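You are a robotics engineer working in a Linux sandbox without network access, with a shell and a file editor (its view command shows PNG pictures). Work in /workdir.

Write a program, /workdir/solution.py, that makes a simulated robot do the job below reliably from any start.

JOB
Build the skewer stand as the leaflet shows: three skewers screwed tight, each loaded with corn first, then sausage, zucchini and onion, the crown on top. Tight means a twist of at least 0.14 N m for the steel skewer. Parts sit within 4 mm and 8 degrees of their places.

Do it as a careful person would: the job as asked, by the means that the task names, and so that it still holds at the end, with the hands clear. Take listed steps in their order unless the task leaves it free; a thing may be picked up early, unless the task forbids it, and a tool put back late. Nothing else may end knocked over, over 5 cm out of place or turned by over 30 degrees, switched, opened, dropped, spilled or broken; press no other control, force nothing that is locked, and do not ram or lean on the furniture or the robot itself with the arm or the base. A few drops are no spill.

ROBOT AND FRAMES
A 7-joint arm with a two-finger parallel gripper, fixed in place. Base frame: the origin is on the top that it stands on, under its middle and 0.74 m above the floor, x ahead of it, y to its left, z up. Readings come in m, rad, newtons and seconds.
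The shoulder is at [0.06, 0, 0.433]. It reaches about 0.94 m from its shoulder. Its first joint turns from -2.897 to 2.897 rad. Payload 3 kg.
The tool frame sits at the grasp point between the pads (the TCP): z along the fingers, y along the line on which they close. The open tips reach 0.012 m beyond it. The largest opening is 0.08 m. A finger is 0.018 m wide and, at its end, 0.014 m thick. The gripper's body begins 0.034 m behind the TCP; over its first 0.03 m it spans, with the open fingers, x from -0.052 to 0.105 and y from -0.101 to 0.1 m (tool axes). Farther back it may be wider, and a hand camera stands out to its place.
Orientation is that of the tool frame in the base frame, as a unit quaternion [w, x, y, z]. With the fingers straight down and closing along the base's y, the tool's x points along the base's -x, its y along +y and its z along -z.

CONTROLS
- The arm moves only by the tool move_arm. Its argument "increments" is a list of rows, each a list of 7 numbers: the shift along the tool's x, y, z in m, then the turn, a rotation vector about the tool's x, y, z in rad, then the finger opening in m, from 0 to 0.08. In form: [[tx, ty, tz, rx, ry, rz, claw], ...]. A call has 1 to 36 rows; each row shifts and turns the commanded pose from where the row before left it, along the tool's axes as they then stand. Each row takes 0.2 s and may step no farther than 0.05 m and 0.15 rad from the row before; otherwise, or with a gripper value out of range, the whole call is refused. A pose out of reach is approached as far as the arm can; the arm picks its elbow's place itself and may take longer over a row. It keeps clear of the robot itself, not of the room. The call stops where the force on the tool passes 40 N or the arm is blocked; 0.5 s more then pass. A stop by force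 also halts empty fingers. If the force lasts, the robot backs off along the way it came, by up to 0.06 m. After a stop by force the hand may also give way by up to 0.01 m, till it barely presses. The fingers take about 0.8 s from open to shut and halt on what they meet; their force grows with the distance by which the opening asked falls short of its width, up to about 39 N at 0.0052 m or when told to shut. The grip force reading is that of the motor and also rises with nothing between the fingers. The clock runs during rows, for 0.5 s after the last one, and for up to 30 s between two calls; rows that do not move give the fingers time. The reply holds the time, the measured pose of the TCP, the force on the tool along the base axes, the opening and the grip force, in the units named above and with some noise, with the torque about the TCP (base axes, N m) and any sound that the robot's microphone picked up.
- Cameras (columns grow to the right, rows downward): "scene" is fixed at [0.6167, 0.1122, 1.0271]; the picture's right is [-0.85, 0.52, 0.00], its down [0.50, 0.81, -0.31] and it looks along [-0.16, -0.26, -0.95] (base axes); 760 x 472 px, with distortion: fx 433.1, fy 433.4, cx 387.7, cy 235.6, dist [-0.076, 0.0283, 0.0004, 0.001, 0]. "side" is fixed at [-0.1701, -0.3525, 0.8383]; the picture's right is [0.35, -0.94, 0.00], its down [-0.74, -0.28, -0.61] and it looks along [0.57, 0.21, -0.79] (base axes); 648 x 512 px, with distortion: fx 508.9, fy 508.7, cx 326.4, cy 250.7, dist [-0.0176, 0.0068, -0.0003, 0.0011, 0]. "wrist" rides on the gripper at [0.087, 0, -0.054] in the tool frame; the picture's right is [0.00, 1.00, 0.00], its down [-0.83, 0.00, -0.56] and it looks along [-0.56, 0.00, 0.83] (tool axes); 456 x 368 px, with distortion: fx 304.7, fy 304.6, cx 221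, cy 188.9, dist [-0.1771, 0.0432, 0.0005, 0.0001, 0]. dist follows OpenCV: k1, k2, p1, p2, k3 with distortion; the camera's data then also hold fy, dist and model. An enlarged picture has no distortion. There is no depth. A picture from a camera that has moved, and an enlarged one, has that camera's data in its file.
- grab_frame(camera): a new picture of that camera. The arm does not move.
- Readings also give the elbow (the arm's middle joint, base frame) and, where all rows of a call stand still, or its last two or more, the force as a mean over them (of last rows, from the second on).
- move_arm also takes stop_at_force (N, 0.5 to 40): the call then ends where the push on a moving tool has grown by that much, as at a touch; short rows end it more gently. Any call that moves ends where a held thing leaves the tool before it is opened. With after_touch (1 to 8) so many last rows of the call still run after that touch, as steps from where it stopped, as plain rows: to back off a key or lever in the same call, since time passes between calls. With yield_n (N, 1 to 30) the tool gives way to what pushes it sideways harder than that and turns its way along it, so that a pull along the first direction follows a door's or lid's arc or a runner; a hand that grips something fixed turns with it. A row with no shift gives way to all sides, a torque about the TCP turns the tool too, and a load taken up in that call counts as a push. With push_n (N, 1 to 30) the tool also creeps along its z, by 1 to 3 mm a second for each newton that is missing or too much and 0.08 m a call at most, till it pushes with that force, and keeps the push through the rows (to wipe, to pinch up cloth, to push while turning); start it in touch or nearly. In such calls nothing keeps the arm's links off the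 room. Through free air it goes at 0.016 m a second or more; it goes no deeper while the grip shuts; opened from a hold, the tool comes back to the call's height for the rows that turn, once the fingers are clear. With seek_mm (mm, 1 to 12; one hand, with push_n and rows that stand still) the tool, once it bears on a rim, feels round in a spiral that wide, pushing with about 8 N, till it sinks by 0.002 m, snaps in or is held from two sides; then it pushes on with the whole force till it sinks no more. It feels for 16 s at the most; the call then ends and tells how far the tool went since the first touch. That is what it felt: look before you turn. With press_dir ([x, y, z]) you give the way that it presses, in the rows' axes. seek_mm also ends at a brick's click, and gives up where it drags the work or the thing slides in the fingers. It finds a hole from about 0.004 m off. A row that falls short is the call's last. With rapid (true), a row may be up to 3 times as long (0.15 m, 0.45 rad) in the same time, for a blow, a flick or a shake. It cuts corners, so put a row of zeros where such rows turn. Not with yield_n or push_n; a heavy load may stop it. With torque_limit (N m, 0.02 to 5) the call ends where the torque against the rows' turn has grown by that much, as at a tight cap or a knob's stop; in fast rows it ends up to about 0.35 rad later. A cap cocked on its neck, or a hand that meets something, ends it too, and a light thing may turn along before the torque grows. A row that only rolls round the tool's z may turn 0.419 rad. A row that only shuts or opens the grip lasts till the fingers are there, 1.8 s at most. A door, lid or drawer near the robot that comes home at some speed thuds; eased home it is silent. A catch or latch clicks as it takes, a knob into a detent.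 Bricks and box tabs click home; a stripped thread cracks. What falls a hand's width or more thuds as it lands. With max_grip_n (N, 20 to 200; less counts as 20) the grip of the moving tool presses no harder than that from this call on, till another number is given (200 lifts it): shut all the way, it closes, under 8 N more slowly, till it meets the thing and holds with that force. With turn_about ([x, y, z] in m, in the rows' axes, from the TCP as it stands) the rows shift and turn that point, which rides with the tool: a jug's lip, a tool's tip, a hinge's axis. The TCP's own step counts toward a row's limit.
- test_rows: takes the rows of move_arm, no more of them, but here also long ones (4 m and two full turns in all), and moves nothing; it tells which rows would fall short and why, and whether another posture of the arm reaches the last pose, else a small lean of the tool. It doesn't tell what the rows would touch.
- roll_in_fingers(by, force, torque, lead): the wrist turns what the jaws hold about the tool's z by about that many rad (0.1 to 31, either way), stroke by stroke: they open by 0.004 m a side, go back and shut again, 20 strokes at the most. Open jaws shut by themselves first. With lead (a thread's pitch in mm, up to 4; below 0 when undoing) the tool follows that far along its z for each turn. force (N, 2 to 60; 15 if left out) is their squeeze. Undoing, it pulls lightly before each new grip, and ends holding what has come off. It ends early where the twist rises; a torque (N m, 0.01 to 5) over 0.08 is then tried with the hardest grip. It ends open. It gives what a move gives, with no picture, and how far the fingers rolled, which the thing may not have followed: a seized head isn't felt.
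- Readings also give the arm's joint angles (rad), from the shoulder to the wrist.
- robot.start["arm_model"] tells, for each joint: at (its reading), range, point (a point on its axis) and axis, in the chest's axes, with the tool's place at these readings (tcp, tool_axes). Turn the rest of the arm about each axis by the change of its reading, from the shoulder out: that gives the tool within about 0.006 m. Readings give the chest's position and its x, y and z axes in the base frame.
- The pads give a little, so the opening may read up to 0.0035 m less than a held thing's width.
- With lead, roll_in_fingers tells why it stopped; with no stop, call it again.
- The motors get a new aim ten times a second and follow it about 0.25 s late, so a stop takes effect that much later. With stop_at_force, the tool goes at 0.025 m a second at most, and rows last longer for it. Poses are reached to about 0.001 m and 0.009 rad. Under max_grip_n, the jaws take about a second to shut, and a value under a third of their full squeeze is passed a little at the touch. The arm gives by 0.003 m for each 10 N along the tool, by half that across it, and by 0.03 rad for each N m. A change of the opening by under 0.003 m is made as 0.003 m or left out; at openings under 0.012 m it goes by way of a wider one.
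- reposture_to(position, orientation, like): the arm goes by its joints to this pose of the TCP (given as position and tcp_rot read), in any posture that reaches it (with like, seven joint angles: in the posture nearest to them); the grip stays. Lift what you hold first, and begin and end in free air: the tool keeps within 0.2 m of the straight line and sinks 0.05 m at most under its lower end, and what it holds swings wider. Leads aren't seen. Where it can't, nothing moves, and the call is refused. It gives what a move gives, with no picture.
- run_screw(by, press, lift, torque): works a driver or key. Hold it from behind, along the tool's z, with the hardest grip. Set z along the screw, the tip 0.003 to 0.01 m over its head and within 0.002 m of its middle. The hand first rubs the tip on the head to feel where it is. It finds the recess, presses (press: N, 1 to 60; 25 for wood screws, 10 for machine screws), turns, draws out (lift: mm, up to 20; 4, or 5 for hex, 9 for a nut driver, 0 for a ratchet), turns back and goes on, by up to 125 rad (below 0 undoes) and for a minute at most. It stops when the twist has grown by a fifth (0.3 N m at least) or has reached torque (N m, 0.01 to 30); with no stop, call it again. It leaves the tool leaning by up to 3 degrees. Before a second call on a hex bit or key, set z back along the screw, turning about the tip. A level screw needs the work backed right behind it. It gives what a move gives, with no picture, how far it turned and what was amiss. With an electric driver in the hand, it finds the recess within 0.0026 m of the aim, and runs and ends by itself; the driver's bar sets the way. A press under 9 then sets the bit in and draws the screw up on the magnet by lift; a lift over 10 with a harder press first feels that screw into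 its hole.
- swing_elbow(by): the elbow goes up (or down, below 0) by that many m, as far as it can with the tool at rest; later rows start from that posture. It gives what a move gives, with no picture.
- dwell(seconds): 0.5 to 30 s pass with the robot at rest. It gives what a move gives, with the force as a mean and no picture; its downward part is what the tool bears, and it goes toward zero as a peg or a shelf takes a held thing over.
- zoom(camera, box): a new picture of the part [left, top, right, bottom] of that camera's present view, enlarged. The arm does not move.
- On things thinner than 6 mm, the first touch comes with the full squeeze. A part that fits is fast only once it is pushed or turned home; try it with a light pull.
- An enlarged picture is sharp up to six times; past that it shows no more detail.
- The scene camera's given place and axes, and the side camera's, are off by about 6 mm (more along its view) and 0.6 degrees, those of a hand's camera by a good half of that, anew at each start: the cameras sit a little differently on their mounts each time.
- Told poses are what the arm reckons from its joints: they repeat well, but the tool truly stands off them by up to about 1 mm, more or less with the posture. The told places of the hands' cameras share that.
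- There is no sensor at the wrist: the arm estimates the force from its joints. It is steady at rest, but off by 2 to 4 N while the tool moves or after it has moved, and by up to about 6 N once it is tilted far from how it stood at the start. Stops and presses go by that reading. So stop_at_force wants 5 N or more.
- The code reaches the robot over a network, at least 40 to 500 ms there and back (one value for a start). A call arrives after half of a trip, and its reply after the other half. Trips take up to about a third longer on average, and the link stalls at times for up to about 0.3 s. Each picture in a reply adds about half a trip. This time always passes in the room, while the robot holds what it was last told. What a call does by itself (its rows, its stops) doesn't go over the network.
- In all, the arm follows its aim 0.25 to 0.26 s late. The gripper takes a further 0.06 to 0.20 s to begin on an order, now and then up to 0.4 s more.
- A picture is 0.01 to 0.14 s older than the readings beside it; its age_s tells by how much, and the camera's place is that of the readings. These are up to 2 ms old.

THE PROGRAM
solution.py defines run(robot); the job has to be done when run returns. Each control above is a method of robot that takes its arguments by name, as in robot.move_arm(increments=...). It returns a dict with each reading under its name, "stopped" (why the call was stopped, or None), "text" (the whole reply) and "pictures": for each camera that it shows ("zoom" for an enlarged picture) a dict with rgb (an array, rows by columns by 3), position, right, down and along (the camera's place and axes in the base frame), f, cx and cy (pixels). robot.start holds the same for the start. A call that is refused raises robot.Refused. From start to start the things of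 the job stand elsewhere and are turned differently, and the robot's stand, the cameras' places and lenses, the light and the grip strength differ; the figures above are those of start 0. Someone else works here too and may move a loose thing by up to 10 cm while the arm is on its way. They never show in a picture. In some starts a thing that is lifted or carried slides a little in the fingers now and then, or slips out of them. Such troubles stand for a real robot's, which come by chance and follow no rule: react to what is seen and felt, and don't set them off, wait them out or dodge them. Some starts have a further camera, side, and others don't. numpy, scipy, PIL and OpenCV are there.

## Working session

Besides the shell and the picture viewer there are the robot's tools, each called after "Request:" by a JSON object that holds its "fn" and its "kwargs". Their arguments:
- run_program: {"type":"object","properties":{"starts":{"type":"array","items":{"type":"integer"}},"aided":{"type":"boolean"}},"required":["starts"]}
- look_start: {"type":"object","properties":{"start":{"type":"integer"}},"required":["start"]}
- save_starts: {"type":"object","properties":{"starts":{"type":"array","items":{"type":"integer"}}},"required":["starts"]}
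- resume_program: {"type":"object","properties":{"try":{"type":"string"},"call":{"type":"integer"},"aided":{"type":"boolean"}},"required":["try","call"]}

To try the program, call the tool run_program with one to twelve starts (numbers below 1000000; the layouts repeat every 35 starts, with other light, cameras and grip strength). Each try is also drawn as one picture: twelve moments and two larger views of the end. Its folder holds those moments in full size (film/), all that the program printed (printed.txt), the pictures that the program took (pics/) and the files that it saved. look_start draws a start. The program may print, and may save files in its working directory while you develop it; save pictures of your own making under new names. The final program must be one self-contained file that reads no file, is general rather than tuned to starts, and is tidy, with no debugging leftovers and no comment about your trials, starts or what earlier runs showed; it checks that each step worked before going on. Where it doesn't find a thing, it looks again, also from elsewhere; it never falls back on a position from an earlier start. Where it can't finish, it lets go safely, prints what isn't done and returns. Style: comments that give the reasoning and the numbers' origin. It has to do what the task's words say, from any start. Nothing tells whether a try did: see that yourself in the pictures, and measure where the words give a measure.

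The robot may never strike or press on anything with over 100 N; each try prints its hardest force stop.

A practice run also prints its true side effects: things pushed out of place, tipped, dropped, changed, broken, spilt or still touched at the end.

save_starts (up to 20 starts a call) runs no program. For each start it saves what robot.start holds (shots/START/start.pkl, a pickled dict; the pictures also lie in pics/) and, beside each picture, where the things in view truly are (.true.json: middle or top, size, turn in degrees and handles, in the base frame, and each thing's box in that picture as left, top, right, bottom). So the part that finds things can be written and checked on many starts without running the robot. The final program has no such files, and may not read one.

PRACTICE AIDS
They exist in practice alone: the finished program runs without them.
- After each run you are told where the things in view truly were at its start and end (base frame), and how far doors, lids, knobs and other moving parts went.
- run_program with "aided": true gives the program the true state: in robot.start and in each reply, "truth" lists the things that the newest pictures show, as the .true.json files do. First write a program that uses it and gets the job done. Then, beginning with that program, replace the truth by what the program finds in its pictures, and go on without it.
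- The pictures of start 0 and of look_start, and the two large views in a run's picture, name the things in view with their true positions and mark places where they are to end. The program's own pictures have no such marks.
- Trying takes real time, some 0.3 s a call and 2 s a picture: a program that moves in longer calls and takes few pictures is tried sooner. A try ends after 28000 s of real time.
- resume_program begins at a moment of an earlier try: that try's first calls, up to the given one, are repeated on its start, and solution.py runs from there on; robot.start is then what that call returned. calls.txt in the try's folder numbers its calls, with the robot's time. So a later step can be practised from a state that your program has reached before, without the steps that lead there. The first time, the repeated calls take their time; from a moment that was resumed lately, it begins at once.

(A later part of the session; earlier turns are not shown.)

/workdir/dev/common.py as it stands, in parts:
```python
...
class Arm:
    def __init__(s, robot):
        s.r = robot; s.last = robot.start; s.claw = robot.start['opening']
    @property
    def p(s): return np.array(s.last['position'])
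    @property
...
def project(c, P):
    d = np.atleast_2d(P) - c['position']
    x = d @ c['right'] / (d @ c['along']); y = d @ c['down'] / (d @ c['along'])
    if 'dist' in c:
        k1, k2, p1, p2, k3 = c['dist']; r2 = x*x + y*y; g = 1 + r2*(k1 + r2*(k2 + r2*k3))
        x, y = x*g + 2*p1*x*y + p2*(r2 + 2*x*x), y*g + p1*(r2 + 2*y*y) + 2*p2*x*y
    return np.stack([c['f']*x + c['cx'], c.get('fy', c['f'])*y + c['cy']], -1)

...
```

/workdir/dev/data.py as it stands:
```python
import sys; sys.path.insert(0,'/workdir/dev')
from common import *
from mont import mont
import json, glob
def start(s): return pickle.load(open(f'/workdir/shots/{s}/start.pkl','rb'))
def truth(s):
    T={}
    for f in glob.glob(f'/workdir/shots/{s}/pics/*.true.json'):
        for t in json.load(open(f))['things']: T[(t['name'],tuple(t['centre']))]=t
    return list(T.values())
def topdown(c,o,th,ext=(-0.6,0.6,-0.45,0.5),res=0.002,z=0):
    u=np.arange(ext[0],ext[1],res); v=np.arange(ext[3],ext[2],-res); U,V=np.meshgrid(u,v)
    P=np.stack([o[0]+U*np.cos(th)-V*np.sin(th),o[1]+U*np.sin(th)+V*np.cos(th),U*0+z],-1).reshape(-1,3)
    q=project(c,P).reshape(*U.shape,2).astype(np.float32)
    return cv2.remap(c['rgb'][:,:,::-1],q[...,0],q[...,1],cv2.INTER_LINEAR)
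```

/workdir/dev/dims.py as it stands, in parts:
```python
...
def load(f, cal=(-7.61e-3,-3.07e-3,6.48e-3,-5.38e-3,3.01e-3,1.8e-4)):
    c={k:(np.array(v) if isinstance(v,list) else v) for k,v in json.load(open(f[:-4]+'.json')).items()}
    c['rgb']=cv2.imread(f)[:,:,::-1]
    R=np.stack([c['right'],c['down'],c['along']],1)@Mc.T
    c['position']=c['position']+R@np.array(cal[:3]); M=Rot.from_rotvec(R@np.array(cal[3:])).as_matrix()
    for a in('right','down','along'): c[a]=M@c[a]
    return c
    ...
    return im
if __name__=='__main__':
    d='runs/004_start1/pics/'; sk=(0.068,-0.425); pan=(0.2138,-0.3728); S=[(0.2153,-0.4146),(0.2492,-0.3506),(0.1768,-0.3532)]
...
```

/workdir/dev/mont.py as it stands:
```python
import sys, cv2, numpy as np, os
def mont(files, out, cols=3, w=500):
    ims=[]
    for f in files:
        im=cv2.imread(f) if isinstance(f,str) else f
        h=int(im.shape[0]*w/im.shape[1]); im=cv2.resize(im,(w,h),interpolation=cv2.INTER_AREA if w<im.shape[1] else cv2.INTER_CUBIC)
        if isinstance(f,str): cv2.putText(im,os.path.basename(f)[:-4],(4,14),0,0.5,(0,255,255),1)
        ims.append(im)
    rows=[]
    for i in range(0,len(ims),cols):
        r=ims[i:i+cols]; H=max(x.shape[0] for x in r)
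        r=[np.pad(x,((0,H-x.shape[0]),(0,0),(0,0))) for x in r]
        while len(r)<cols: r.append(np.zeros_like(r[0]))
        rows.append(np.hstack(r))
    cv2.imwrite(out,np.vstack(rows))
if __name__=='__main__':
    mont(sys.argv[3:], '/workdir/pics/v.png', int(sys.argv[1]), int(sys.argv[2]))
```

Request:
{"fn": "run_program", "kwargs": {"starts": [1,2,3,4,7,10,14,16,17,19,25,34], "aided": true}}

```text
start 1: the program ran to its end; ended at 17 s after 15 calls; force stops 0; side effects: none; picture: runs/014_start1/film.png
truly, at the start (base frame, m): skewer pan middle [0.214, -0.361, 0.013], turned -178.0 degrees; corn wheel middle [0.604, -0.125, 0.014], turned -86.0 degrees; sausage slice middle [0.362, -0.224, 0.022], turned 36.0 degrees; zucchini slice middle [0.623, -0.416, 0.011], turned 179.0 degrees; onion slice middle [0.49, -0.135, 0.012], turned -133.0 degrees; corn wheel middle [0.282, -0.208, 0.014], turned 39.0 degrees; sausage slice middle [0.561, -0.463, 0.022], turned 44.0 degrees; zucchini slice middle [0.512, -0.229, 0.02], turned 60.0 degrees; onion slice middle [0.578, -0.3, 0.017], turned -179.0 degrees; corn wheel middle [0.324, -0.085, 0.014], turned -58.0 degrees; sausage slice middle [0.537, -0.542, 0.013], turned 153.0 degrees; zucchini slice middle [0.461, -0.432, 0.02], turned 85.0 degrees; onion slice middle [0.475, -0.304, 0.021], turned 154.0 degrees; skewer crown middle [-0.011, -0.311, 0.017], turned -168.0 degrees; steel skewer middle [0.068, -0.425, 0.078], turned 163.0 degrees; steel skewer middle [0.006, -0.417, 0.078], turned 158.0 degrees
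truly, at the end (base frame, m): skewer pan middle [0.214, -0.361, 0.013], turned -178.0 degrees; corn wheel middle [0.604, -0.125, 0.014], turned -86.0 degrees; sausage slice middle [0.362, -0.224, 0.022], turned 36.0 degrees; zucchini slice middle [0.623, -0.416, 0.011], turned 179.0 degrees; onion slice middle [0.49, -0.135, 0.012], turned -133.0 degrees; corn wheel middle [0.282, -0.208, 0.014], turned 39.0 degrees; sausage slice middle [0.561, -0.463, 0.022], turned 44.0 degrees; zucchini slice middle [0.512, -0.229, 0.02], turned 60.0 degrees; onion slice middle [0.578, -0.3, 0.017], turned -179.0 degrees; corn wheel middle [0.324, -0.085, 0.014], turned -58.0 degrees; sausage slice middle [0.537, -0.542, 0.013], turned 153.0 degrees; zucchini slice middle [0.461, -0.432, 0.02], turned 85.0 degrees; onion slice middle [0.475, -0.304, 0.021], turned 154.0 degrees; skewer crown middle [-0.011, -0.311, 0.017], turned -168.0 degrees; steel skewer middle [0.068, -0.425, 0.078], turned 163.0 degrees; steel skewer middle [0.006, -0.417, 0.078], turned 158.0 degrees
[(5.1, -0.04, 0.3), (7.0, -0.01, 0.5), (8.9, -0.01, 0.4), (10.7, 0.04, 0.4), (12.6, 0.01, 0.4), (14.4, 0.03, 0.8), (16.3, 0.04, 0.4)]

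start 2: the program ran to its end; ended at 15 s after 15 calls; force stops 0; side effects: none; picture: runs/014_start2/film.png
truly, at the start (base frame, m): skewer pan middle [0.42, 0.047, 0.013], turned -135.0 degrees; corn wheel middle [0.63, 0.393, 0.014], turned -60.0 degrees; sausage slice middle [0.826, 0.053, 0.013], turned -176.0 degrees; zucchini slice middle [0.599, 0.282, 0.02], turned 29.0 degrees; onion slice middle [0.678, 0.197, 0.021], turned -118.0 degrees; corn wheel middle [0.607, 0.064, 0.023], turned 179.0 degrees; sausage slice middle [0.293, 0.243, 0.013], turned 33.0 degrees; zucchini slice middle [0.526, 0.435, 0.011], turned 20.0 degrees; onion slice middle [0.541, 0.237, 0.021], turned 38.0 degrees; corn wheel middle [0.286, 0.005, 0.014], turned 133.0 degrees; sausage slice middle [0.47, -0.088, 0.013], turned -176.0 degrees; zucchini slice middle [0.548, 0.142, 0.02], turned 17.0 degrees; onion slice middle [0.733, 0.285, 0.012], turned -179.0 degrees; skewer crown middle [0.327, -0.081, 0.017], turned -123.0 degrees; steel skewer middle [0.409, -0.12, 0.078], turned -120.0 degrees; steel skewer middle [0.35, -0.183, 0.078], turned -138.0 degrees
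truly, at the end (base frame, m): skewer pan middle [0.42, 0.047, 0.013], turned -135.0 degrees; corn wheel middle [0.63, 0.393, 0.014], turned -60.0 degrees; sausage slice middle [0.826, 0.053, 0.013], turned -176.0 degrees; zucchini slice middle [0.599, 0.282, 0.02], turned 29.0 degrees; onion slice middle [0.678, 0.197, 0.021], turned -118.0 degrees; corn wheel middle [0.607, 0.064, 0.023], turned 179.0 degrees; sausage slice middle [0.293, 0.243, 0.013], turned 33.0 degrees; zucchini slice middle [0.526, 0.435, 0.011], turned 20.0 degrees; onion slice middle [0.541, 0.237, 0.021], turned 38.0 degrees; corn wheel middle [0.286, 0.005, 0.014], turned 133.0 degrees; sausage slice middle [0.47, -0.088, 0.013], turned -176.0 degrees; zucchini slice middle [0.548, 0.142, 0.02], turned 17.0 degrees; onion slice middle [0.733, 0.285, 0.012], turned -179.0 degrees; skewer crown middle [0.327, -0.081, 0.017], turned -123.0 degrees; steel skewer middle [0.409, -0.12, 0.078], turned -120.0 degrees; steel skewer middle [0.35, -0.183, 0.078], turned -138.0 degrees
[(4.0, 0.04, 0.9), (5.8, 0.02, 0.7), (7.8, 0.01, 0.4), (9.6, 0.03, 0.6), (11.4, -0.02, 0.8), (13.2, -0.01, 0.1), (15.0, -0.04, 1.1)]

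start 3: the program ran to its end; ended at 17 s after 15 calls; force stops 0; side effects: none; picture: runs/014_start3/film.png
truly, at the start (base frame, m): skewer pan middle [0.28, -0.313, 0.013], turned 180.0 degrees; corn wheel middle [0.591, -0.26, 0.023], turned -168.0 degrees; sausage slice middle [0.471, -0.379, 0.022], turned 180.0 degrees; zucchini slice middle [0.673, -0.431, 0.011], turned -149.0 degrees; onion slice middle [0.587, -0.433, 0.021], turned 38.0 degrees; corn wheel middle [0.286, -0.161, 0.014], turned 100.0 degrees; sausage slice middle [0.609, -0.574, 0.013], turned -57.0 degrees; zucchini slice middle [0.553, -0.339, 0.02], turned 68.0 degrees; onion slice middle [0.418, -0.219, 0.021], turned 123.0 degrees; corn wheel middle [0.368, -0.044, 0.014], turned 117.0 degrees; sausage slice middle [0.681, -0.305, 0.013], turned -16.0 degrees; zucchini slice middle [0.657, -0.161, 0.011], turned -7.0 degrees; onion slice middle [0.254, -0.452, 0.012], turned -110.0 degrees; skewer crown middle [0.075, -0.235, 0.017], turned 180.0 degrees; steel skewer middle [0.114, -0.416, 0.078], turned -167.0 degrees; steel skewer middle [0.074, -0.466, 0.078], turned 169.0 degrees
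truly, at the end (base frame, m): skewer pan middle [0.28, -0.313, 0.013], turned 180.0 degrees; corn wheel middle [0.591, -0.26, 0.023], turned -168.0 degrees; sausage slice middle [0.471, -0.379, 0.022], turned 180.0 degrees; zucchini slice middle [0.673, -0.431, 0.011], turned -149.0 degrees; onion slice middle [0.587, -0.433, 0.021], turned 38.0 degrees; corn wheel middle [0.286, -0.161, 0.014], turned 100.0 degrees; sausage slice middle [0.609, -0.574, 0.013], turned -57.0 degrees; zucchini slice middle [0.553, -0.339, 0.02], turned 68.0 degrees; onion slice middle [0.418, -0.219, 0.021], turned 123.0 degrees; corn wheel middle [0.368, -0.044, 0.014], turned 117.0 degrees; sausage slice middle [0.681, -0.305, 0.013], turned -16.0 degrees; zucchini slice middle [0.657, -0.161, 0.011], turned -7.0 degrees; onion slice middle [0.254, -0.452, 0.012], turned -110.0 degrees; skewer crown middle [0.075, -0.235, 0.017], turned 180.0 degrees; steel skewer middle [0.114, -0.416, 0.078], turned -167.0 degrees; steel skewer middle [0.074, -0.466, 0.078], turned 169.0 degrees
[(4.0, 0.0, 0.6), (6.1, -0.01, 0.4), (8.1, -0.01, 0.2), (10.1, 0.03, 0.4), (12.3, 0.01, 0.5), (14.4, 0.03, 0.7), (16.4, 0.04, 0.8)]

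start 4: the program crashed; ended at 0 s after 1 calls; force stops 0; side effects: none; picture: runs/014_start4/film.png
truly, at the start (base frame, m): skewer pan middle [0.338, -0.161, 0.013], turned -175.0 degrees; corn wheel middle [0.637, -0.101, 0.023], turned 162.0 degrees; sausage slice middle [0.713, 0.029, 0.013], turned 1.0 degrees; zucchini slice middle [0.388, 0.113, 0.011], turned -152.0 degrees; onion slice middle [0.632, -0.18, 0.021], turned -58.0 degrees; corn wheel middle [0.66, 0.093, 0.014], turned 164.0 degrees; sausage slice middle [0.393, -0.309, 0.013], turned -150.0 degrees; zucchini slice middle [0.674, -0.423, 0.011], turned 129.0 degrees; onion slice middle [0.725, -0.293, 0.012], turned 150.0 degrees; corn wheel middle [0.591, -0.369, 0.014], turned 54.0 degrees; sausage slice middle [0.722, -0.147, 0.013], turned -32.0 degrees; zucchini slice middle [0.328, 0.02, 0.011], turned -71.0 degrees; onion slice middle [0.614, -0.277, 0.021], turned 96.0 degrees; skewer crown middle [0.174, -0.194, 0.017], turned 172.0 degrees; steel skewer middle [0.26, -0.306, 0.078], turned -151.0 degrees; steel skewer middle [0.191, -0.279, 0.078], turned -165.0 degrees
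truly, at the end (base frame, m): skewer pan middle [0.338, -0.161, 0.013], turned -175.0 degrees; corn wheel middle [0.637, -0.101, 0.023], turned 162.0 degrees; sausage slice middle [0.713, 0.029, 0.013], turned 1.0 degrees; zucchini slice middle [0.388, 0.113, 0.011], turned -152.0 degrees; onion slice middle [0.632, -0.18, 0.021], turned -58.0 degrees; corn wheel middle [0.66, 0.093, 0.014], turned 164.0 degrees; sausage slice middle [0.393, -0.309, 0.013], turned -150.0 degrees; zucchini slice middle [0.674, -0.423, 0.011], turned 129.0 degrees; onion slice middle [0.725, -0.293, 0.012], turned 150.0 degrees; corn wheel middle [0.591, -0.369, 0.014], turned 54.0 degrees; sausage slice middle [0.722, -0.147, 0.013], turned -32.0 degrees; zucchini slice middle [0.328, 0.02, 0.011], turned -71.0 degrees; onion slice middle [0.614, -0.277, 0.021], turned 96.0 degrees; skewer crown middle [0.174, -0.194, 0.017], turned 172.0 degrees; steel skewer middle [0.26, -0.306, 0.078], turned -151.0 degrees; steel skewer middle [0.191, -0.279, 0.078], turned -165.0 degrees
Traceback (most recent call last):
  File "solution.py", line 79, in run
    a.go([0.06 + 0.36*np.cos(az), 0.36*np.sin(az), 0.42])
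    ~~~~^^^^^^^^^^^^^^^^^^^^^^^^^^^^^^^^^^^^^^^^^^^^^^^^^
  File "solution.py", line 34, in go
    s.last = s.r.move_arm(increments=rows[:36], **kw); rows = rows[36:]
             ~~~~~~~~~~~~^^^^^^^^^^^^^^^^^^^^^^^^^^^^
Refused: 0.0801 is not a number from 0 to 0.08

start 7: the program crashed; ended at 0 s after 1 calls; force stops 0; side effects: none; picture: runs/014_start7/film.png
truly, at the start (base frame, m): skewer pan middle [0.312, -0.311, 0.013], turned -176.0 degrees; corn wheel middle [0.71, -0.324, 0.014], turned 106.0 degrees; sausage slice middle [0.548, -0.409, 0.022], turned 176.0 degrees; zucchini slice middle [0.578, -0.225, 0.02], turned 131.0 degrees; onion slice middle [0.48, -0.308, 0.021], turned 100.0 degrees; corn wheel middle [0.668, -0.093, 0.014], turned 138.0 degrees; sausage slice middle [0.314, -0.452, 0.013], turned -112.0 degrees; zucchini slice middle [0.388, -0.127, 0.011], turned -93.0 degrees; onion slice middle [0.717, -0.45, 0.012], turned 117.0 degrees; corn wheel middle [0.506, -0.111, 0.014], turned -91.0 degrees; sausage slice middle [0.209, -0.448, 0.013], turned -98.0 degrees; zucchini slice middle [0.467, -0.393, 0.02], turned 113.0 degrees; onion slice middle [0.647, -0.533, 0.012], turned 161.0 degrees; skewer crown middle [0.119, -0.296, 0.017], turned 175.0 degrees; steel skewer middle [0.172, -0.394, 0.078], turned -176.0 degrees; steel skewer middle [0.104, -0.421, 0.078], turned -179.0 degrees
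truly, at the end (base frame, m): skewer pan middle [0.312, -0.311, 0.013], turned -176.0 degrees; corn wheel middle [0.71, -0.324, 0.014], turned 106.0 degrees; sausage slice middle [0.548, -0.409, 0.022], turned 176.0 degrees; zucchini slice middle [0.578, -0.225, 0.02], turned 131.0 degrees; onion slice middle [0.48, -0.308, 0.021], turned 100.0 degrees; corn wheel middle [0.668, -0.093, 0.014], turned 138.0 degrees; sausage slice middle [0.314, -0.452, 0.013], turned -112.0 degrees; zucchini slice middle [0.388, -0.127, 0.011], turned -93.0 degrees; onion slice middle [0.717, -0.45, 0.012], turned 117.0 degrees; corn wheel middle [0.506, -0.111, 0.014], turned -91.0 degrees; sausage slice middle [0.209, -0.448, 0.013], turned -98.0 degrees; zucchini slice middle [0.467, -0.393, 0.02], turned 113.0 degrees; onion slice middle [0.647, -0.533, 0.012], turned 161.0 degrees; skewer crown middle [0.119, -0.296, 0.017], turned 175.0 degrees; steel skewer middle [0.172, -0.394, 0.078], turned -176.0 degrees; steel skewer middle [0.104, -0.421, 0.078], turned -179.0 degrees
Traceback (most recent call last):
  File "solution.py", line 79, in run
    a.go([0.06 + 0.36*np.cos(az), 0.36*np.sin(az), 0.42])
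    ~~~~^^^^^^^^^^^^^^^^^^^^^^^^^^^^^^^^^^^^^^^^^^^^^^^^^
  File "solution.py", line 34, in go
    s.last = s.r.move_arm(increments=rows[:36], **kw); rows = rows[36:]
             ~~~~~~~~~~~~^^^^^^^^^^^^^^^^^^^^^^^^^^^^
Refused: 0.0801 is not a number from 0 to 0.08

start 10: the program crashed; ended at 0 s after 1 calls; force stops 0; side effects: none; picture: runs/014_start10/film.png
truly, at the start (base frame, m): skewer pan middle [0.344, -0.277, 0.013], turned -178.0 degrees; corn wheel middle [0.602, -0.073, 0.014], turned -136.0 degrees; sausage slice middle [0.376, -0.409, 0.013], turned -92.0 degrees; zucchini slice middle [0.705, -0.192, 0.011], turned 113.0 degrees; onion slice middle [0.669, -0.509, 0.012], turned 5.0 degrees; corn wheel middle [0.606, -0.152, 0.023], turned -95.0 degrees; sausage slice middle [0.621, -0.329, 0.022], turned 60.0 degrees; zucchini slice middle [0.72, -0.304, 0.011], turned 83.0 degrees; onion slice middle [0.494, -0.087, 0.012], turned 22.0 degrees; corn wheel middle [0.382, -0.097, 0.014], turned -57.0 degrees; sausage slice middle [0.605, -0.481, 0.013], turned -65.0 degrees; zucchini slice middle [0.597, -0.221, 0.02], turned -25.0 degrees; onion slice middle [0.529, -0.321, 0.021], turned -90.0 degrees; skewer crown middle [0.113, -0.178, 0.017], turned -156.0 degrees; steel skewer middle [0.202, -0.4, 0.078], turned -165.0 degrees; steel skewer middle [0.134, -0.356, 0.078], turned -152.0 degrees
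truly, at the end (base frame, m): skewer pan middle [0.344, -0.277, 0.013], turned -178.0 degrees; corn wheel middle [0.602, -0.073, 0.014], turned -136.0 degrees; sausage slice middle [0.376, -0.409, 0.013], turned -92.0 degrees; zucchini slice middle [0.705, -0.192, 0.011], turned 113.0 degrees; onion slice middle [0.669, -0.509, 0.012], turned 5.0 degrees; corn wheel middle [0.606, -0.152, 0.023], turned -95.0 degrees; sausage slice middle [0.621, -0.329, 0.022], turned 60.0 degrees; zucchini slice middle [0.72, -0.304, 0.011], turned 83.0 degrees; onion slice middle [0.494, -0.087, 0.012], turned 22.0 degrees; corn wheel middle [0.382, -0.097, 0.014], turned -57.0 degrees; sausage slice middle [0.605, -0.481, 0.013], turned -65.0 degrees; zucchini slice middle [0.597, -0.221, 0.02], turned -25.0 degrees; onion slice middle [0.529, -0.321, 0.021], turned -90.0 degrees; skewer crown middle [0.113, -0.178, 0.017], turned -156.0 degrees; steel skewer middle [0.202, -0.4, 0.078], turned -165.0 degrees; steel skewer middle [0.134, -0.356, 0.078], turned -152.0 degrees
Traceback (most recent call last):
  File "solution.py", line 79, in run
    a.go([0.06 + 0.36*np.cos(az), 0.36*np.sin(az), 0.42])
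    ~~~~^^^^^^^^^^^^^^^^^^^^^^^^^^^^^^^^^^^^^^^^^^^^^^^^^
  File "solution.py", line 34, in go
    s.last = s.r.move_arm(increments=rows[:36], **kw); rows = rows[36:]
             ~~~~~~~~~~~~^^^^^^^^^^^^^^^^^^^^^^^^^^^^
Refused: 0.0801 is not a number from 0 to 0.08

start 14: the program crashed; ended at 0 s after 1 calls; force stops 0; side effects: none; picture: runs/014_start14/film.png
truly, at the start (base frame, m): skewer pan middle [0.305, 0.389, 0.013], turned -91.0 degrees; corn wheel middle [0.482, 0.717, 0.014], turned -99.0 degrees; sausage slice middle [0.356, 0.669, 0.022], turned -40.0 degrees; zucchini slice middle [0.362, 0.776, 0.011], turned -57.0 degrees; onion slice middle [0.557, 0.633, 0.012], turned -177.0 degrees; corn wheel middle [0.06, 0.607, 0.014], turned 29.0 degrees; sausage slice middle [0.094, 0.456, 0.013], turned 117.0 degrees; zucchini slice middle [0.032, 0.701, 0.011], turned -20.0 degrees; onion slice middle [0.27, 0.601, 0.021], turned 148.0 degrees; corn wheel middle [0.175, 0.532, 0.023], turned -10.0 degrees; sausage slice middle [0.253, 0.723, 0.019], turned 142.0 degrees; zucchini slice middle [0.086, 0.373, 0.011], turned 115.0 degrees; onion slice middle [0.395, 0.53, 0.021], turned 41.0 degrees; skewer crown middle [0.199, 0.156, 0.017], turned -110.0 degrees; steel skewer middle [0.396, 0.222, 0.078], turned -53.0 degrees; steel skewer middle [0.344, 0.162, 0.078], turned -104.0 degrees
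truly, at the end (base frame, m): skewer pan middle [0.305, 0.389, 0.013], turned -91.0 degrees; corn wheel middle [0.482, 0.717, 0.014], turned -99.0 degrees; sausage slice middle [0.356, 0.669, 0.022], turned -40.0 degrees; zucchini slice middle [0.362, 0.776, 0.011], turned -57.0 degrees; onion slice middle [0.557, 0.633, 0.012], turned -177.0 degrees; corn wheel middle [0.06, 0.607, 0.014], turned 29.0 degrees; sausage slice middle [0.094, 0.456, 0.013], turned 117.0 degrees; zucchini slice middle [0.032, 0.701, 0.011], turned -20.0 degrees; onion slice middle [0.27, 0.601, 0.021], turned 148.0 degrees; corn wheel middle [0.175, 0.532, 0.023], turned -10.0 degrees; sausage slice middle [0.253, 0.723, 0.019], turned 142.0 degrees; zucchini slice middle [0.086, 0.373, 0.011], turned 115.0 degrees; onion slice middle [0.395, 0.53, 0.021], turned 41.0 degrees; skewer crown middle [0.199, 0.156, 0.017], turned -110.0 degrees; steel skewer middle [0.396, 0.222, 0.078], turned -53.0 degrees; steel skewer middle [0.344, 0.162, 0.078], turned -104.0 degrees
Traceback (most recent call last):
  File "solution.py", line 79, in run
    a.go([0.06 + 0.36*np.cos(az), 0.36*np.sin(az), 0.42])
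    ~~~~^^^^^^^^^^^^^^^^^^^^^^^^^^^^^^^^^^^^^^^^^^^^^^^^^
  File "solution.py", line 34, in go
    s.last = s.r.move_arm(increments=rows[:36], **kw); rows = rows[36:]
             ~~~~~~~~~~~~^^^^^^^^^^^^^^^^^^^^^^^^^^^^
Refused: 0.0801 is not a number from 0 to 0.08

start 16: the program ran to its end; ended at 20 s after 15 calls; force stops 0; side effects: none; picture: runs/014_start16/film.png
truly, at the start (base frame, m): skewer pan middle [0.345, 0.317, 0.013], turned -76.0 degrees; corn wheel middle [0.23, 0.655, 0.023], turned -89.0 degrees; sausage slice middle [0.393, 0.721, 0.013], turned 151.0 degrees; zucchini slice middle [0.286, 0.536, 0.02], turned 97.0 degrees; onion slice middle [0.377, 0.625, 0.021], turned 48.0 degrees; corn wheel middle [0.419, 0.527, 0.023], turned 165.0 degrees; sausage slice middle [0.357, 0.489, 0.022], turned -119.0 degrees; zucchini slice middle [0.16, 0.389, 0.011], turned 92.0 degrees; onion slice middle [0.546, 0.602, 0.012], turned -122.0 degrees; corn wheel middle [0.026, 0.422, 0.014], turned 79.0 degrees; sausage slice middle [0.272, 0.731, 0.013], turned 89.0 degrees; zucchini slice middle [0.072, 0.545, 0.011], turned 98.0 degrees; onion slice middle [0.48, 0.717, 0.012], turned 33.0 degrees; skewer crown middle [0.235, 0.105, 0.017], turned -109.0 degrees; steel skewer middle [0.425, 0.173, 0.078], turned -73.0 degrees; steel skewer middle [0.345, 0.05, 0.078], turned -84.0 degrees
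truly, at the end (base frame, m): skewer pan middle [0.345, 0.317, 0.013], turned -76.0 degrees; corn wheel middle [0.23, 0.655, 0.023], turned -89.0 degrees; sausage slice middle [0.393, 0.721, 0.013], turned 151.0 degrees; zucchini slice middle [0.286, 0.536, 0.02], turned 97.0 degrees; onion slice middle [0.377, 0.625, 0.021], turned 48.0 degrees; corn wheel middle [0.419, 0.527, 0.023], turned 165.0 degrees; sausage slice middle [0.357, 0.489, 0.022], turned -119.0 degrees; zucchini slice middle [0.16, 0.389, 0.011], turned 92.0 degrees; onion slice middle [0.546, 0.602, 0.012], turned -122.0 degrees; corn wheel middle [0.026, 0.422, 0.014], turned 79.0 degrees; sausage slice middle [0.272, 0.731, 0.013], turned 89.0 degrees; zucchini slice middle [0.072, 0.545, 0.011], turned 98.0 degrees; onion slice middle [0.48, 0.717, 0.012], turned 33.0 degrees; skewer crown middle [0.235, 0.105, 0.017], turned -109.0 degrees; steel skewer middle [0.425, 0.173, 0.078], turned -73.0 degrees; steel skewer middle [0.345, 0.05, 0.078], turned -84.0 degrees
[(3.8, 0.04, 0.7), (6.3, 0.02, 0.4), (8.9, 0.01, 0.7), (11.5, 0.03, 0.6), (13.9, -0.02, 0.8), (16.6, -0.01, 0.6), (19.1, -0.04, 0.6)]

start 17: the program ran to its end; ended at 15 s after 15 calls; force stops 0; side effects: none; picture: runs/014_start17/film.png
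truly, at the start (base frame, m): skewer pan middle [0.473, -0.004, 0.013], turned -126.0 degrees; corn wheel middle [0.792, 0.236, 0.014], turned 39.0 degrees; sausage slice middle [0.402, 0.216, 0.013], turned -137.0 degrees; zucchini slice middle [0.704, 0.305, 0.011], turned -138.0 degrees; onion slice middle [0.863, 0.132, 0.012], turned -110.0 degrees; corn wheel middle [0.628, 0.157, 0.023], turned -158.0 degrees; sausage slice middle [0.686, 0.085, 0.022], turned -21.0 degrees; zucchini slice middle [0.625, 0.377, 0.011], turned 29.0 degrees; onion slice middle [0.692, 0.2, 0.021], turned -19.0 degrees; corn wheel middle [0.331, 0.073, 0.014], turned -79.0 degrees; sausage slice middle [0.634, 0.058, 0.022], turned -47.0 degrees; zucchini slice middle [0.499, 0.35, 0.011], turned -31.0 degrees; onion slice middle [0.84, 0.015, 0.012], turned 154.0 degrees; skewer crown middle [0.32, -0.115, 0.017], turned -140.0 degrees; steel skewer middle [0.44, -0.165, 0.078], turned -156.0 degrees; steel skewer middle [0.365, -0.208, 0.078], turned -109.0 degrees
truly, at the end (base frame, m): skewer pan middle [0.473, -0.004, 0.013], turned -126.0 degrees; corn wheel middle [0.792, 0.236, 0.014], turned 39.0 degrees; sausage slice middle [0.402, 0.216, 0.013], turned -137.0 degrees; zucchini slice middle [0.704, 0.305, 0.011], turned -138.0 degrees; onion slice middle [0.863, 0.132, 0.012], turned -110.0 degrees; corn wheel middle [0.628, 0.157, 0.023], turned -158.0 degrees; sausage slice middle [0.686, 0.085, 0.022], turned -21.0 degrees; zucchini slice middle [0.625, 0.377, 0.011], turned 29.0 degrees; onion slice middle [0.692, 0.2, 0.021], turned -19.0 degrees; corn wheel middle [0.331, 0.073, 0.014], turned -79.0 degrees; sausage slice middle [0.634, 0.058, 0.022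], turned -47.0 degrees; zucchini slice middle [0.499, 0.35, 0.011], turned -31.0 degrees; onion slice middle [0.84, 0.015, 0.012], turned 154.0 degrees; skewer crown middle [0.32, -0.115, 0.017], turned -140.0 degrees; steel skewer middle [0.44, -0.165, 0.078], turned -156.0 degrees; steel skewer middle [0.365, -0.208, 0.078], turned -109.0 degrees
[(4.5, 0.04, 0.9), (6.2, 0.02, 0.6), (8.0, 0.01, 0.5), (9.7, 0.03, 0.9), (11.3, -0.01, 0.4), (13.0, -0.01, 0.9), (14.6, -0.04, 0.3)]

start 19: the program ran to its end; ended at 19 s after 15 calls; force stops 0; side effects: none; picture: runs/014_start19/film.png
truly, at the start (base frame, m): skewer pan middle [0.48, 0.046, 0.013], turned -134.0 degrees; corn wheel middle [0.482, 0.436, 0.014], turned -111.0 degrees; sausage slice middle [0.615, 0.351, 0.022], turned 74.0 degrees; zucchini slice middle [0.654, 0.302, 0.02], turned -118.0 degrees; onion slice middle [0.639, 0.178, 0.021], turned -176.0 degrees; corn wheel middle [0.516, 0.339, 0.02], turned -18.0 degrees; sausage slice middle [0.57, 0.259, 0.022], turned -132.0 degrees; zucchini slice middle [0.697, 0.387, 0.011], turned 59.0 degrees; onion slice middle [0.82, 0.122, 0.012], turned -113.0 degrees; corn wheel middle [0.762, 0.326, 0.014], turned -58.0 degrees; sausage slice middle [0.623, 0.081, 0.022], turned 120.0 degrees; zucchini slice middle [0.41, 0.334, 0.011], turned 1.0 degrees; onion slice middle [0.394, 0.157, 0.012], turned -142.0 degrees; skewer crown middle [0.223, 0.031, 0.017], turned -120.0 degrees; steel skewer middle [0.422, -0.096, 0.078], turned -152.0 degrees; steel skewer middle [0.351, -0.132, 0.078], turned -149.0 degrees
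truly, at the end (base frame, m): skewer pan middle [0.48, 0.046, 0.013], turned -134.0 degrees; corn wheel middle [0.482, 0.436, 0.014], turned -111.0 degrees; sausage slice middle [0.615, 0.351, 0.022], turned 74.0 degrees; zucchini slice middle [0.654, 0.302, 0.02], turned -118.0 degrees; onion slice middle [0.639, 0.178, 0.021], turned -176.0 degrees; corn wheel middle [0.516, 0.339, 0.02], turned -18.0 degrees; sausage slice middle [0.57, 0.259, 0.022], turned -132.0 degrees; zucchini slice middle [0.697, 0.387, 0.011], turned 59.0 degrees; onion slice middle [0.82, 0.122, 0.012], turned -113.0 degrees; corn wheel middle [0.762, 0.326, 0.014], turned -58.0 degrees; sausage slice middle [0.623, 0.081, 0.022], turned 120.0 degrees; zucchini slice middle [0.41, 0.334, 0.011], turned 1.0 degrees; onion slice middle [0.394, 0.157, 0.012], turned -142.0 degrees; skewer crown middle [0.223, 0.031, 0.017], turned -120.0 degrees; steel skewer middle [0.422, -0.096, 0.078], turned -152.0 degrees; steel skewer middle [0.351, -0.132, 0.078], turned -149.0 degrees
[(5.5, -0.04, 0.5), (7.8, -0.01, 0.6), (9.9, -0.01, 0.4), (12.2, 0.03, 0.3), (14.5, 0.01, 0.4), (16.6, 0.03, 0.4), (18.9, 0.04, 0.3)]

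start 25: the program crashed; ended at 0 s after 1 calls; force stops 0; side effects: none; picture: runs/014_start25/film.png
truly, at the start (base frame, m): skewer pan middle [0.277, 0.306, 0.013], turned -95.0 degrees; corn wheel middle [0.111, 0.573, 0.014], turned 106.0 degrees; sausage slice middle [0.417, 0.715, 0.013], turned 159.0 degrees; zucchini slice middle [0.586, 0.602, 0.011], turned 144.0 degrees; onion slice middle [0.505, 0.707, 0.012], turned -83.0 degrees; corn wheel middle [0.225, 0.555, 0.023], turned -50.0 degrees; sausage slice middle [0.271, 0.741, 0.013], turned 156.0 degrees; zucchini slice middle [0.099, 0.364, 0.011], turned 145.0 degrees; onion slice middle [0.447, 0.602, 0.021], turned -4.0 degrees; corn wheel middle [0.225, 0.482, 0.023], turned -10.0 degrees; sausage slice middle [0.211, 0.651, 0.022], turned -163.0 degrees; zucchini slice middle [0.298, 0.48, 0.02], turned 7.0 degrees; onion slice middle [0.408, 0.48, 0.021], turned 54.0 degrees; skewer crown middle [0.319, 0.126, 0.017], turned -54.0 degrees; steel skewer middle [0.456, 0.277, 0.078], turned -93.0 degrees; steel skewer middle [0.423, 0.103, 0.078], turned -88.0 degrees
truly, at the end (base frame, m): skewer pan middle [0.277, 0.306, 0.013], turned -95.0 degrees; corn wheel middle [0.111, 0.573, 0.014], turned 106.0 degrees; sausage slice middle [0.417, 0.715, 0.013], turned 159.0 degrees; zucchini slice middle [0.586, 0.602, 0.011], turned 144.0 degrees; onion slice middle [0.505, 0.707, 0.012], turned -83.0 degrees; corn wheel middle [0.225, 0.555, 0.023], turned -50.0 degrees; sausage slice middle [0.271, 0.741, 0.013], turned 156.0 degrees; zucchini slice middle [0.099, 0.364, 0.011], turned 145.0 degrees; onion slice middle [0.447, 0.602, 0.021], turned -4.0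 degrees; corn wheel middle [0.225, 0.482, 0.023], turned -10.0 degrees; sausage slice middle [0.211, 0.651, 0.022], turned -163.0 degrees; zucchini slice middle [0.298, 0.48, 0.02], turned 7.0 degrees; onion slice middle [0.408, 0.48, 0.021], turned 54.0 degrees; skewer crown middle [0.319, 0.126, 0.017], turned -54.0 degrees; steel skewer middle [0.456, 0.277, 0.078], turned -93.0 degrees; steel skewer middle [0.423, 0.103, 0.078], turned -88.0 degrees
Traceback (most recent call last):
  File "solution.py", line 79, in run
    a.go([0.06 + 0.36*np.cos(az), 0.36*np.sin(az), 0.42])
    ~~~~^^^^^^^^^^^^^^^^^^^^^^^^^^^^^^^^^^^^^^^^^^^^^^^^^
  File "solution.py", line 34, in go
    s.last = s.r.move_arm(increments=rows[:36], **kw); rows = rows[36:]
             ~~~~~~~~~~~~^^^^^^^^^^^^^^^^^^^^^^^^^^^^
Refused: 0.0801 is not a number from 0 to 0.08

start 34: the program ran to its end; ended at 16 s after 15 calls; force stops 0; side effects: none; picture: runs/014_start34/film.png
truly, at the start (base frame, m): skewer pan middle [0.339, 0.11, 0.013], turned 38.0 degrees; corn wheel middle [0.656, 0.227, 0.023], turned 112.0 degrees; sausage slice middle [0.796, 0.223, 0.013], turned -42.0 degrees; zucchini slice middle [0.59, 0.405, 0.011], turned -140.0 degrees; onion slice middle [0.703, 0.152, 0.019], turned -85.0 degrees; corn wheel middle [0.51, 0.289, 0.023], turned -122.0 degrees; sausage slice middle [0.458, -0.042, 0.013], turned 154.0 degrees; zucchini slice middle [0.421, 0.252, 0.02], turned -155.0 degrees; onion slice middle [0.502, 0.059, 0.012], turned -21.0 degrees; corn wheel middle [0.359, 0.397, 0.014], turned -17.0 degrees; sausage slice middle [0.703, 0.315, 0.013], turned 92.0 degrees; zucchini slice middle [0.51, 0.493, 0.011], turned 89.0 degrees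; onion slice middle [0.534, 0.207, 0.021], turned 177.0 degrees; skewer crown middle [0.24, -0.031, 0.017], turned -138.0 degrees; steel skewer middle [0.381, -0.089, 0.078], turned -153.0 degrees; steel skewer middle [0.327, -0.132, 0.078], turned -111.0 degrees
truly, at the end (base frame, m): skewer pan middle [0.339, 0.11, 0.013], turned 38.0 degrees; corn wheel middle [0.656, 0.227, 0.023], turned 112.0 degrees; sausage slice middle [0.796, 0.223, 0.013], turned -42.0 degrees; zucchini slice middle [0.59, 0.405, 0.011], turned -140.0 degrees; onion slice middle [0.703, 0.152, 0.019], turned -85.0 degrees; corn wheel middle [0.51, 0.289, 0.023], turned -122.0 degrees; sausage slice middle [0.458, -0.042, 0.013], turned 154.0 degrees; zucchini slice middle [0.421, 0.252, 0.02], turned -155.0 degrees; onion slice middle [0.502, 0.059, 0.012], turned -21.0 degrees; corn wheel middle [0.359, 0.397, 0.014], turned -17.0 degrees; sausage slice middle [0.703, 0.315, 0.013], turned 92.0 degrees; zucchini slice middle [0.51, 0.493, 0.011], turned 89.0 degrees; onion slice middle [0.534, 0.207, 0.021], turned 177.0 degrees; skewer crown middle [0.24, -0.031, 0.017], turned -138.0 degrees; steel skewer middle [0.381, -0.089, 0.078], turned -153.0 degrees; steel skewer middle [0.327, -0.132, 0.078], turned -111.0 degrees
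[(4.0, 0.02, 0.4), (5.9, 0.03, 0.5), (7.8, 0.01, 0.5), (9.7, 0.02, 0.7), (11.6, -0.02, 0.4), (13.5, -0.01, 0.5), (15.4, -0.04, 0.2)]
```

```bash
cd /workdir; sed -i "s/s.claw = robot.start\['opening'\]/s.claw = min(0.08, robot.start['opening'])/" dev/common.py
cat > dev/sv.py <<'E'
import sys; sys.path.insert(0,'/workdir/dev')
from data import *
def surveys():
    out={}
    for f in sorted(glob.glob('/workdir/runs/01[34]_start*/log.pkl')):
        s=int(f.split('start')[1].split('/')[0]); log,st=pickle.load(open(f,'rb'))
        out[s]=([c for l,c,t in log],st)
    return out
def fingermask():
    m=np.ones((368,456),np.uint8)
    m[262:,:128]=0; m[262:,322:]=0
    return m
def mosaic(views,z=0,res=0.003,ext=(-0.3,1.0,-0.75,0.9)):
    X,Y=np.meshgrid(np.arange(ext[0],ext[1],res),np.arange(ext[3],ext[2],-res)); P=np.stack([X,Y,X*0+z],-1).reshape(-1,3)
    best=np.full(X.shape,9.); im=np.zeros(X.shape+(3,),np.uint8); fm=fingermask()
    for c in views:
        d=P-c['position']; cosang=(d@c['along'])/np.linalg.norm(d,axis=1)
        q=project(c,P).reshape(*X.shape,2).astype(np.float32)
        ok=(cv2.remap(fm,q[...,0],q[...,1],0)>0)&(cosang.reshape(X.shape)>0.62)
        cost=np.where(ok,np.linalg.norm(d[:,:2],axis=1).reshape(X.shape),10)
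        s=cost<best; best[s]=cost[s]; im[s]=cv2.remap(c['rgb'][:,:,::-1],q[...,0],q[...,1],1)[s]
    return im
if __name__=='__main__':
    S=surveys(); L=[]
    for s,(v,st) in S.items():
        im=mosaic(v); cv2.putText(im,str(s),(5,25),0,0.8,(0,255,255),2); L.append(im)
    mont(L,'/workdir/pics/v.png',4,480)
E
python3 dev/sv.py
```

```text
(no output)
```

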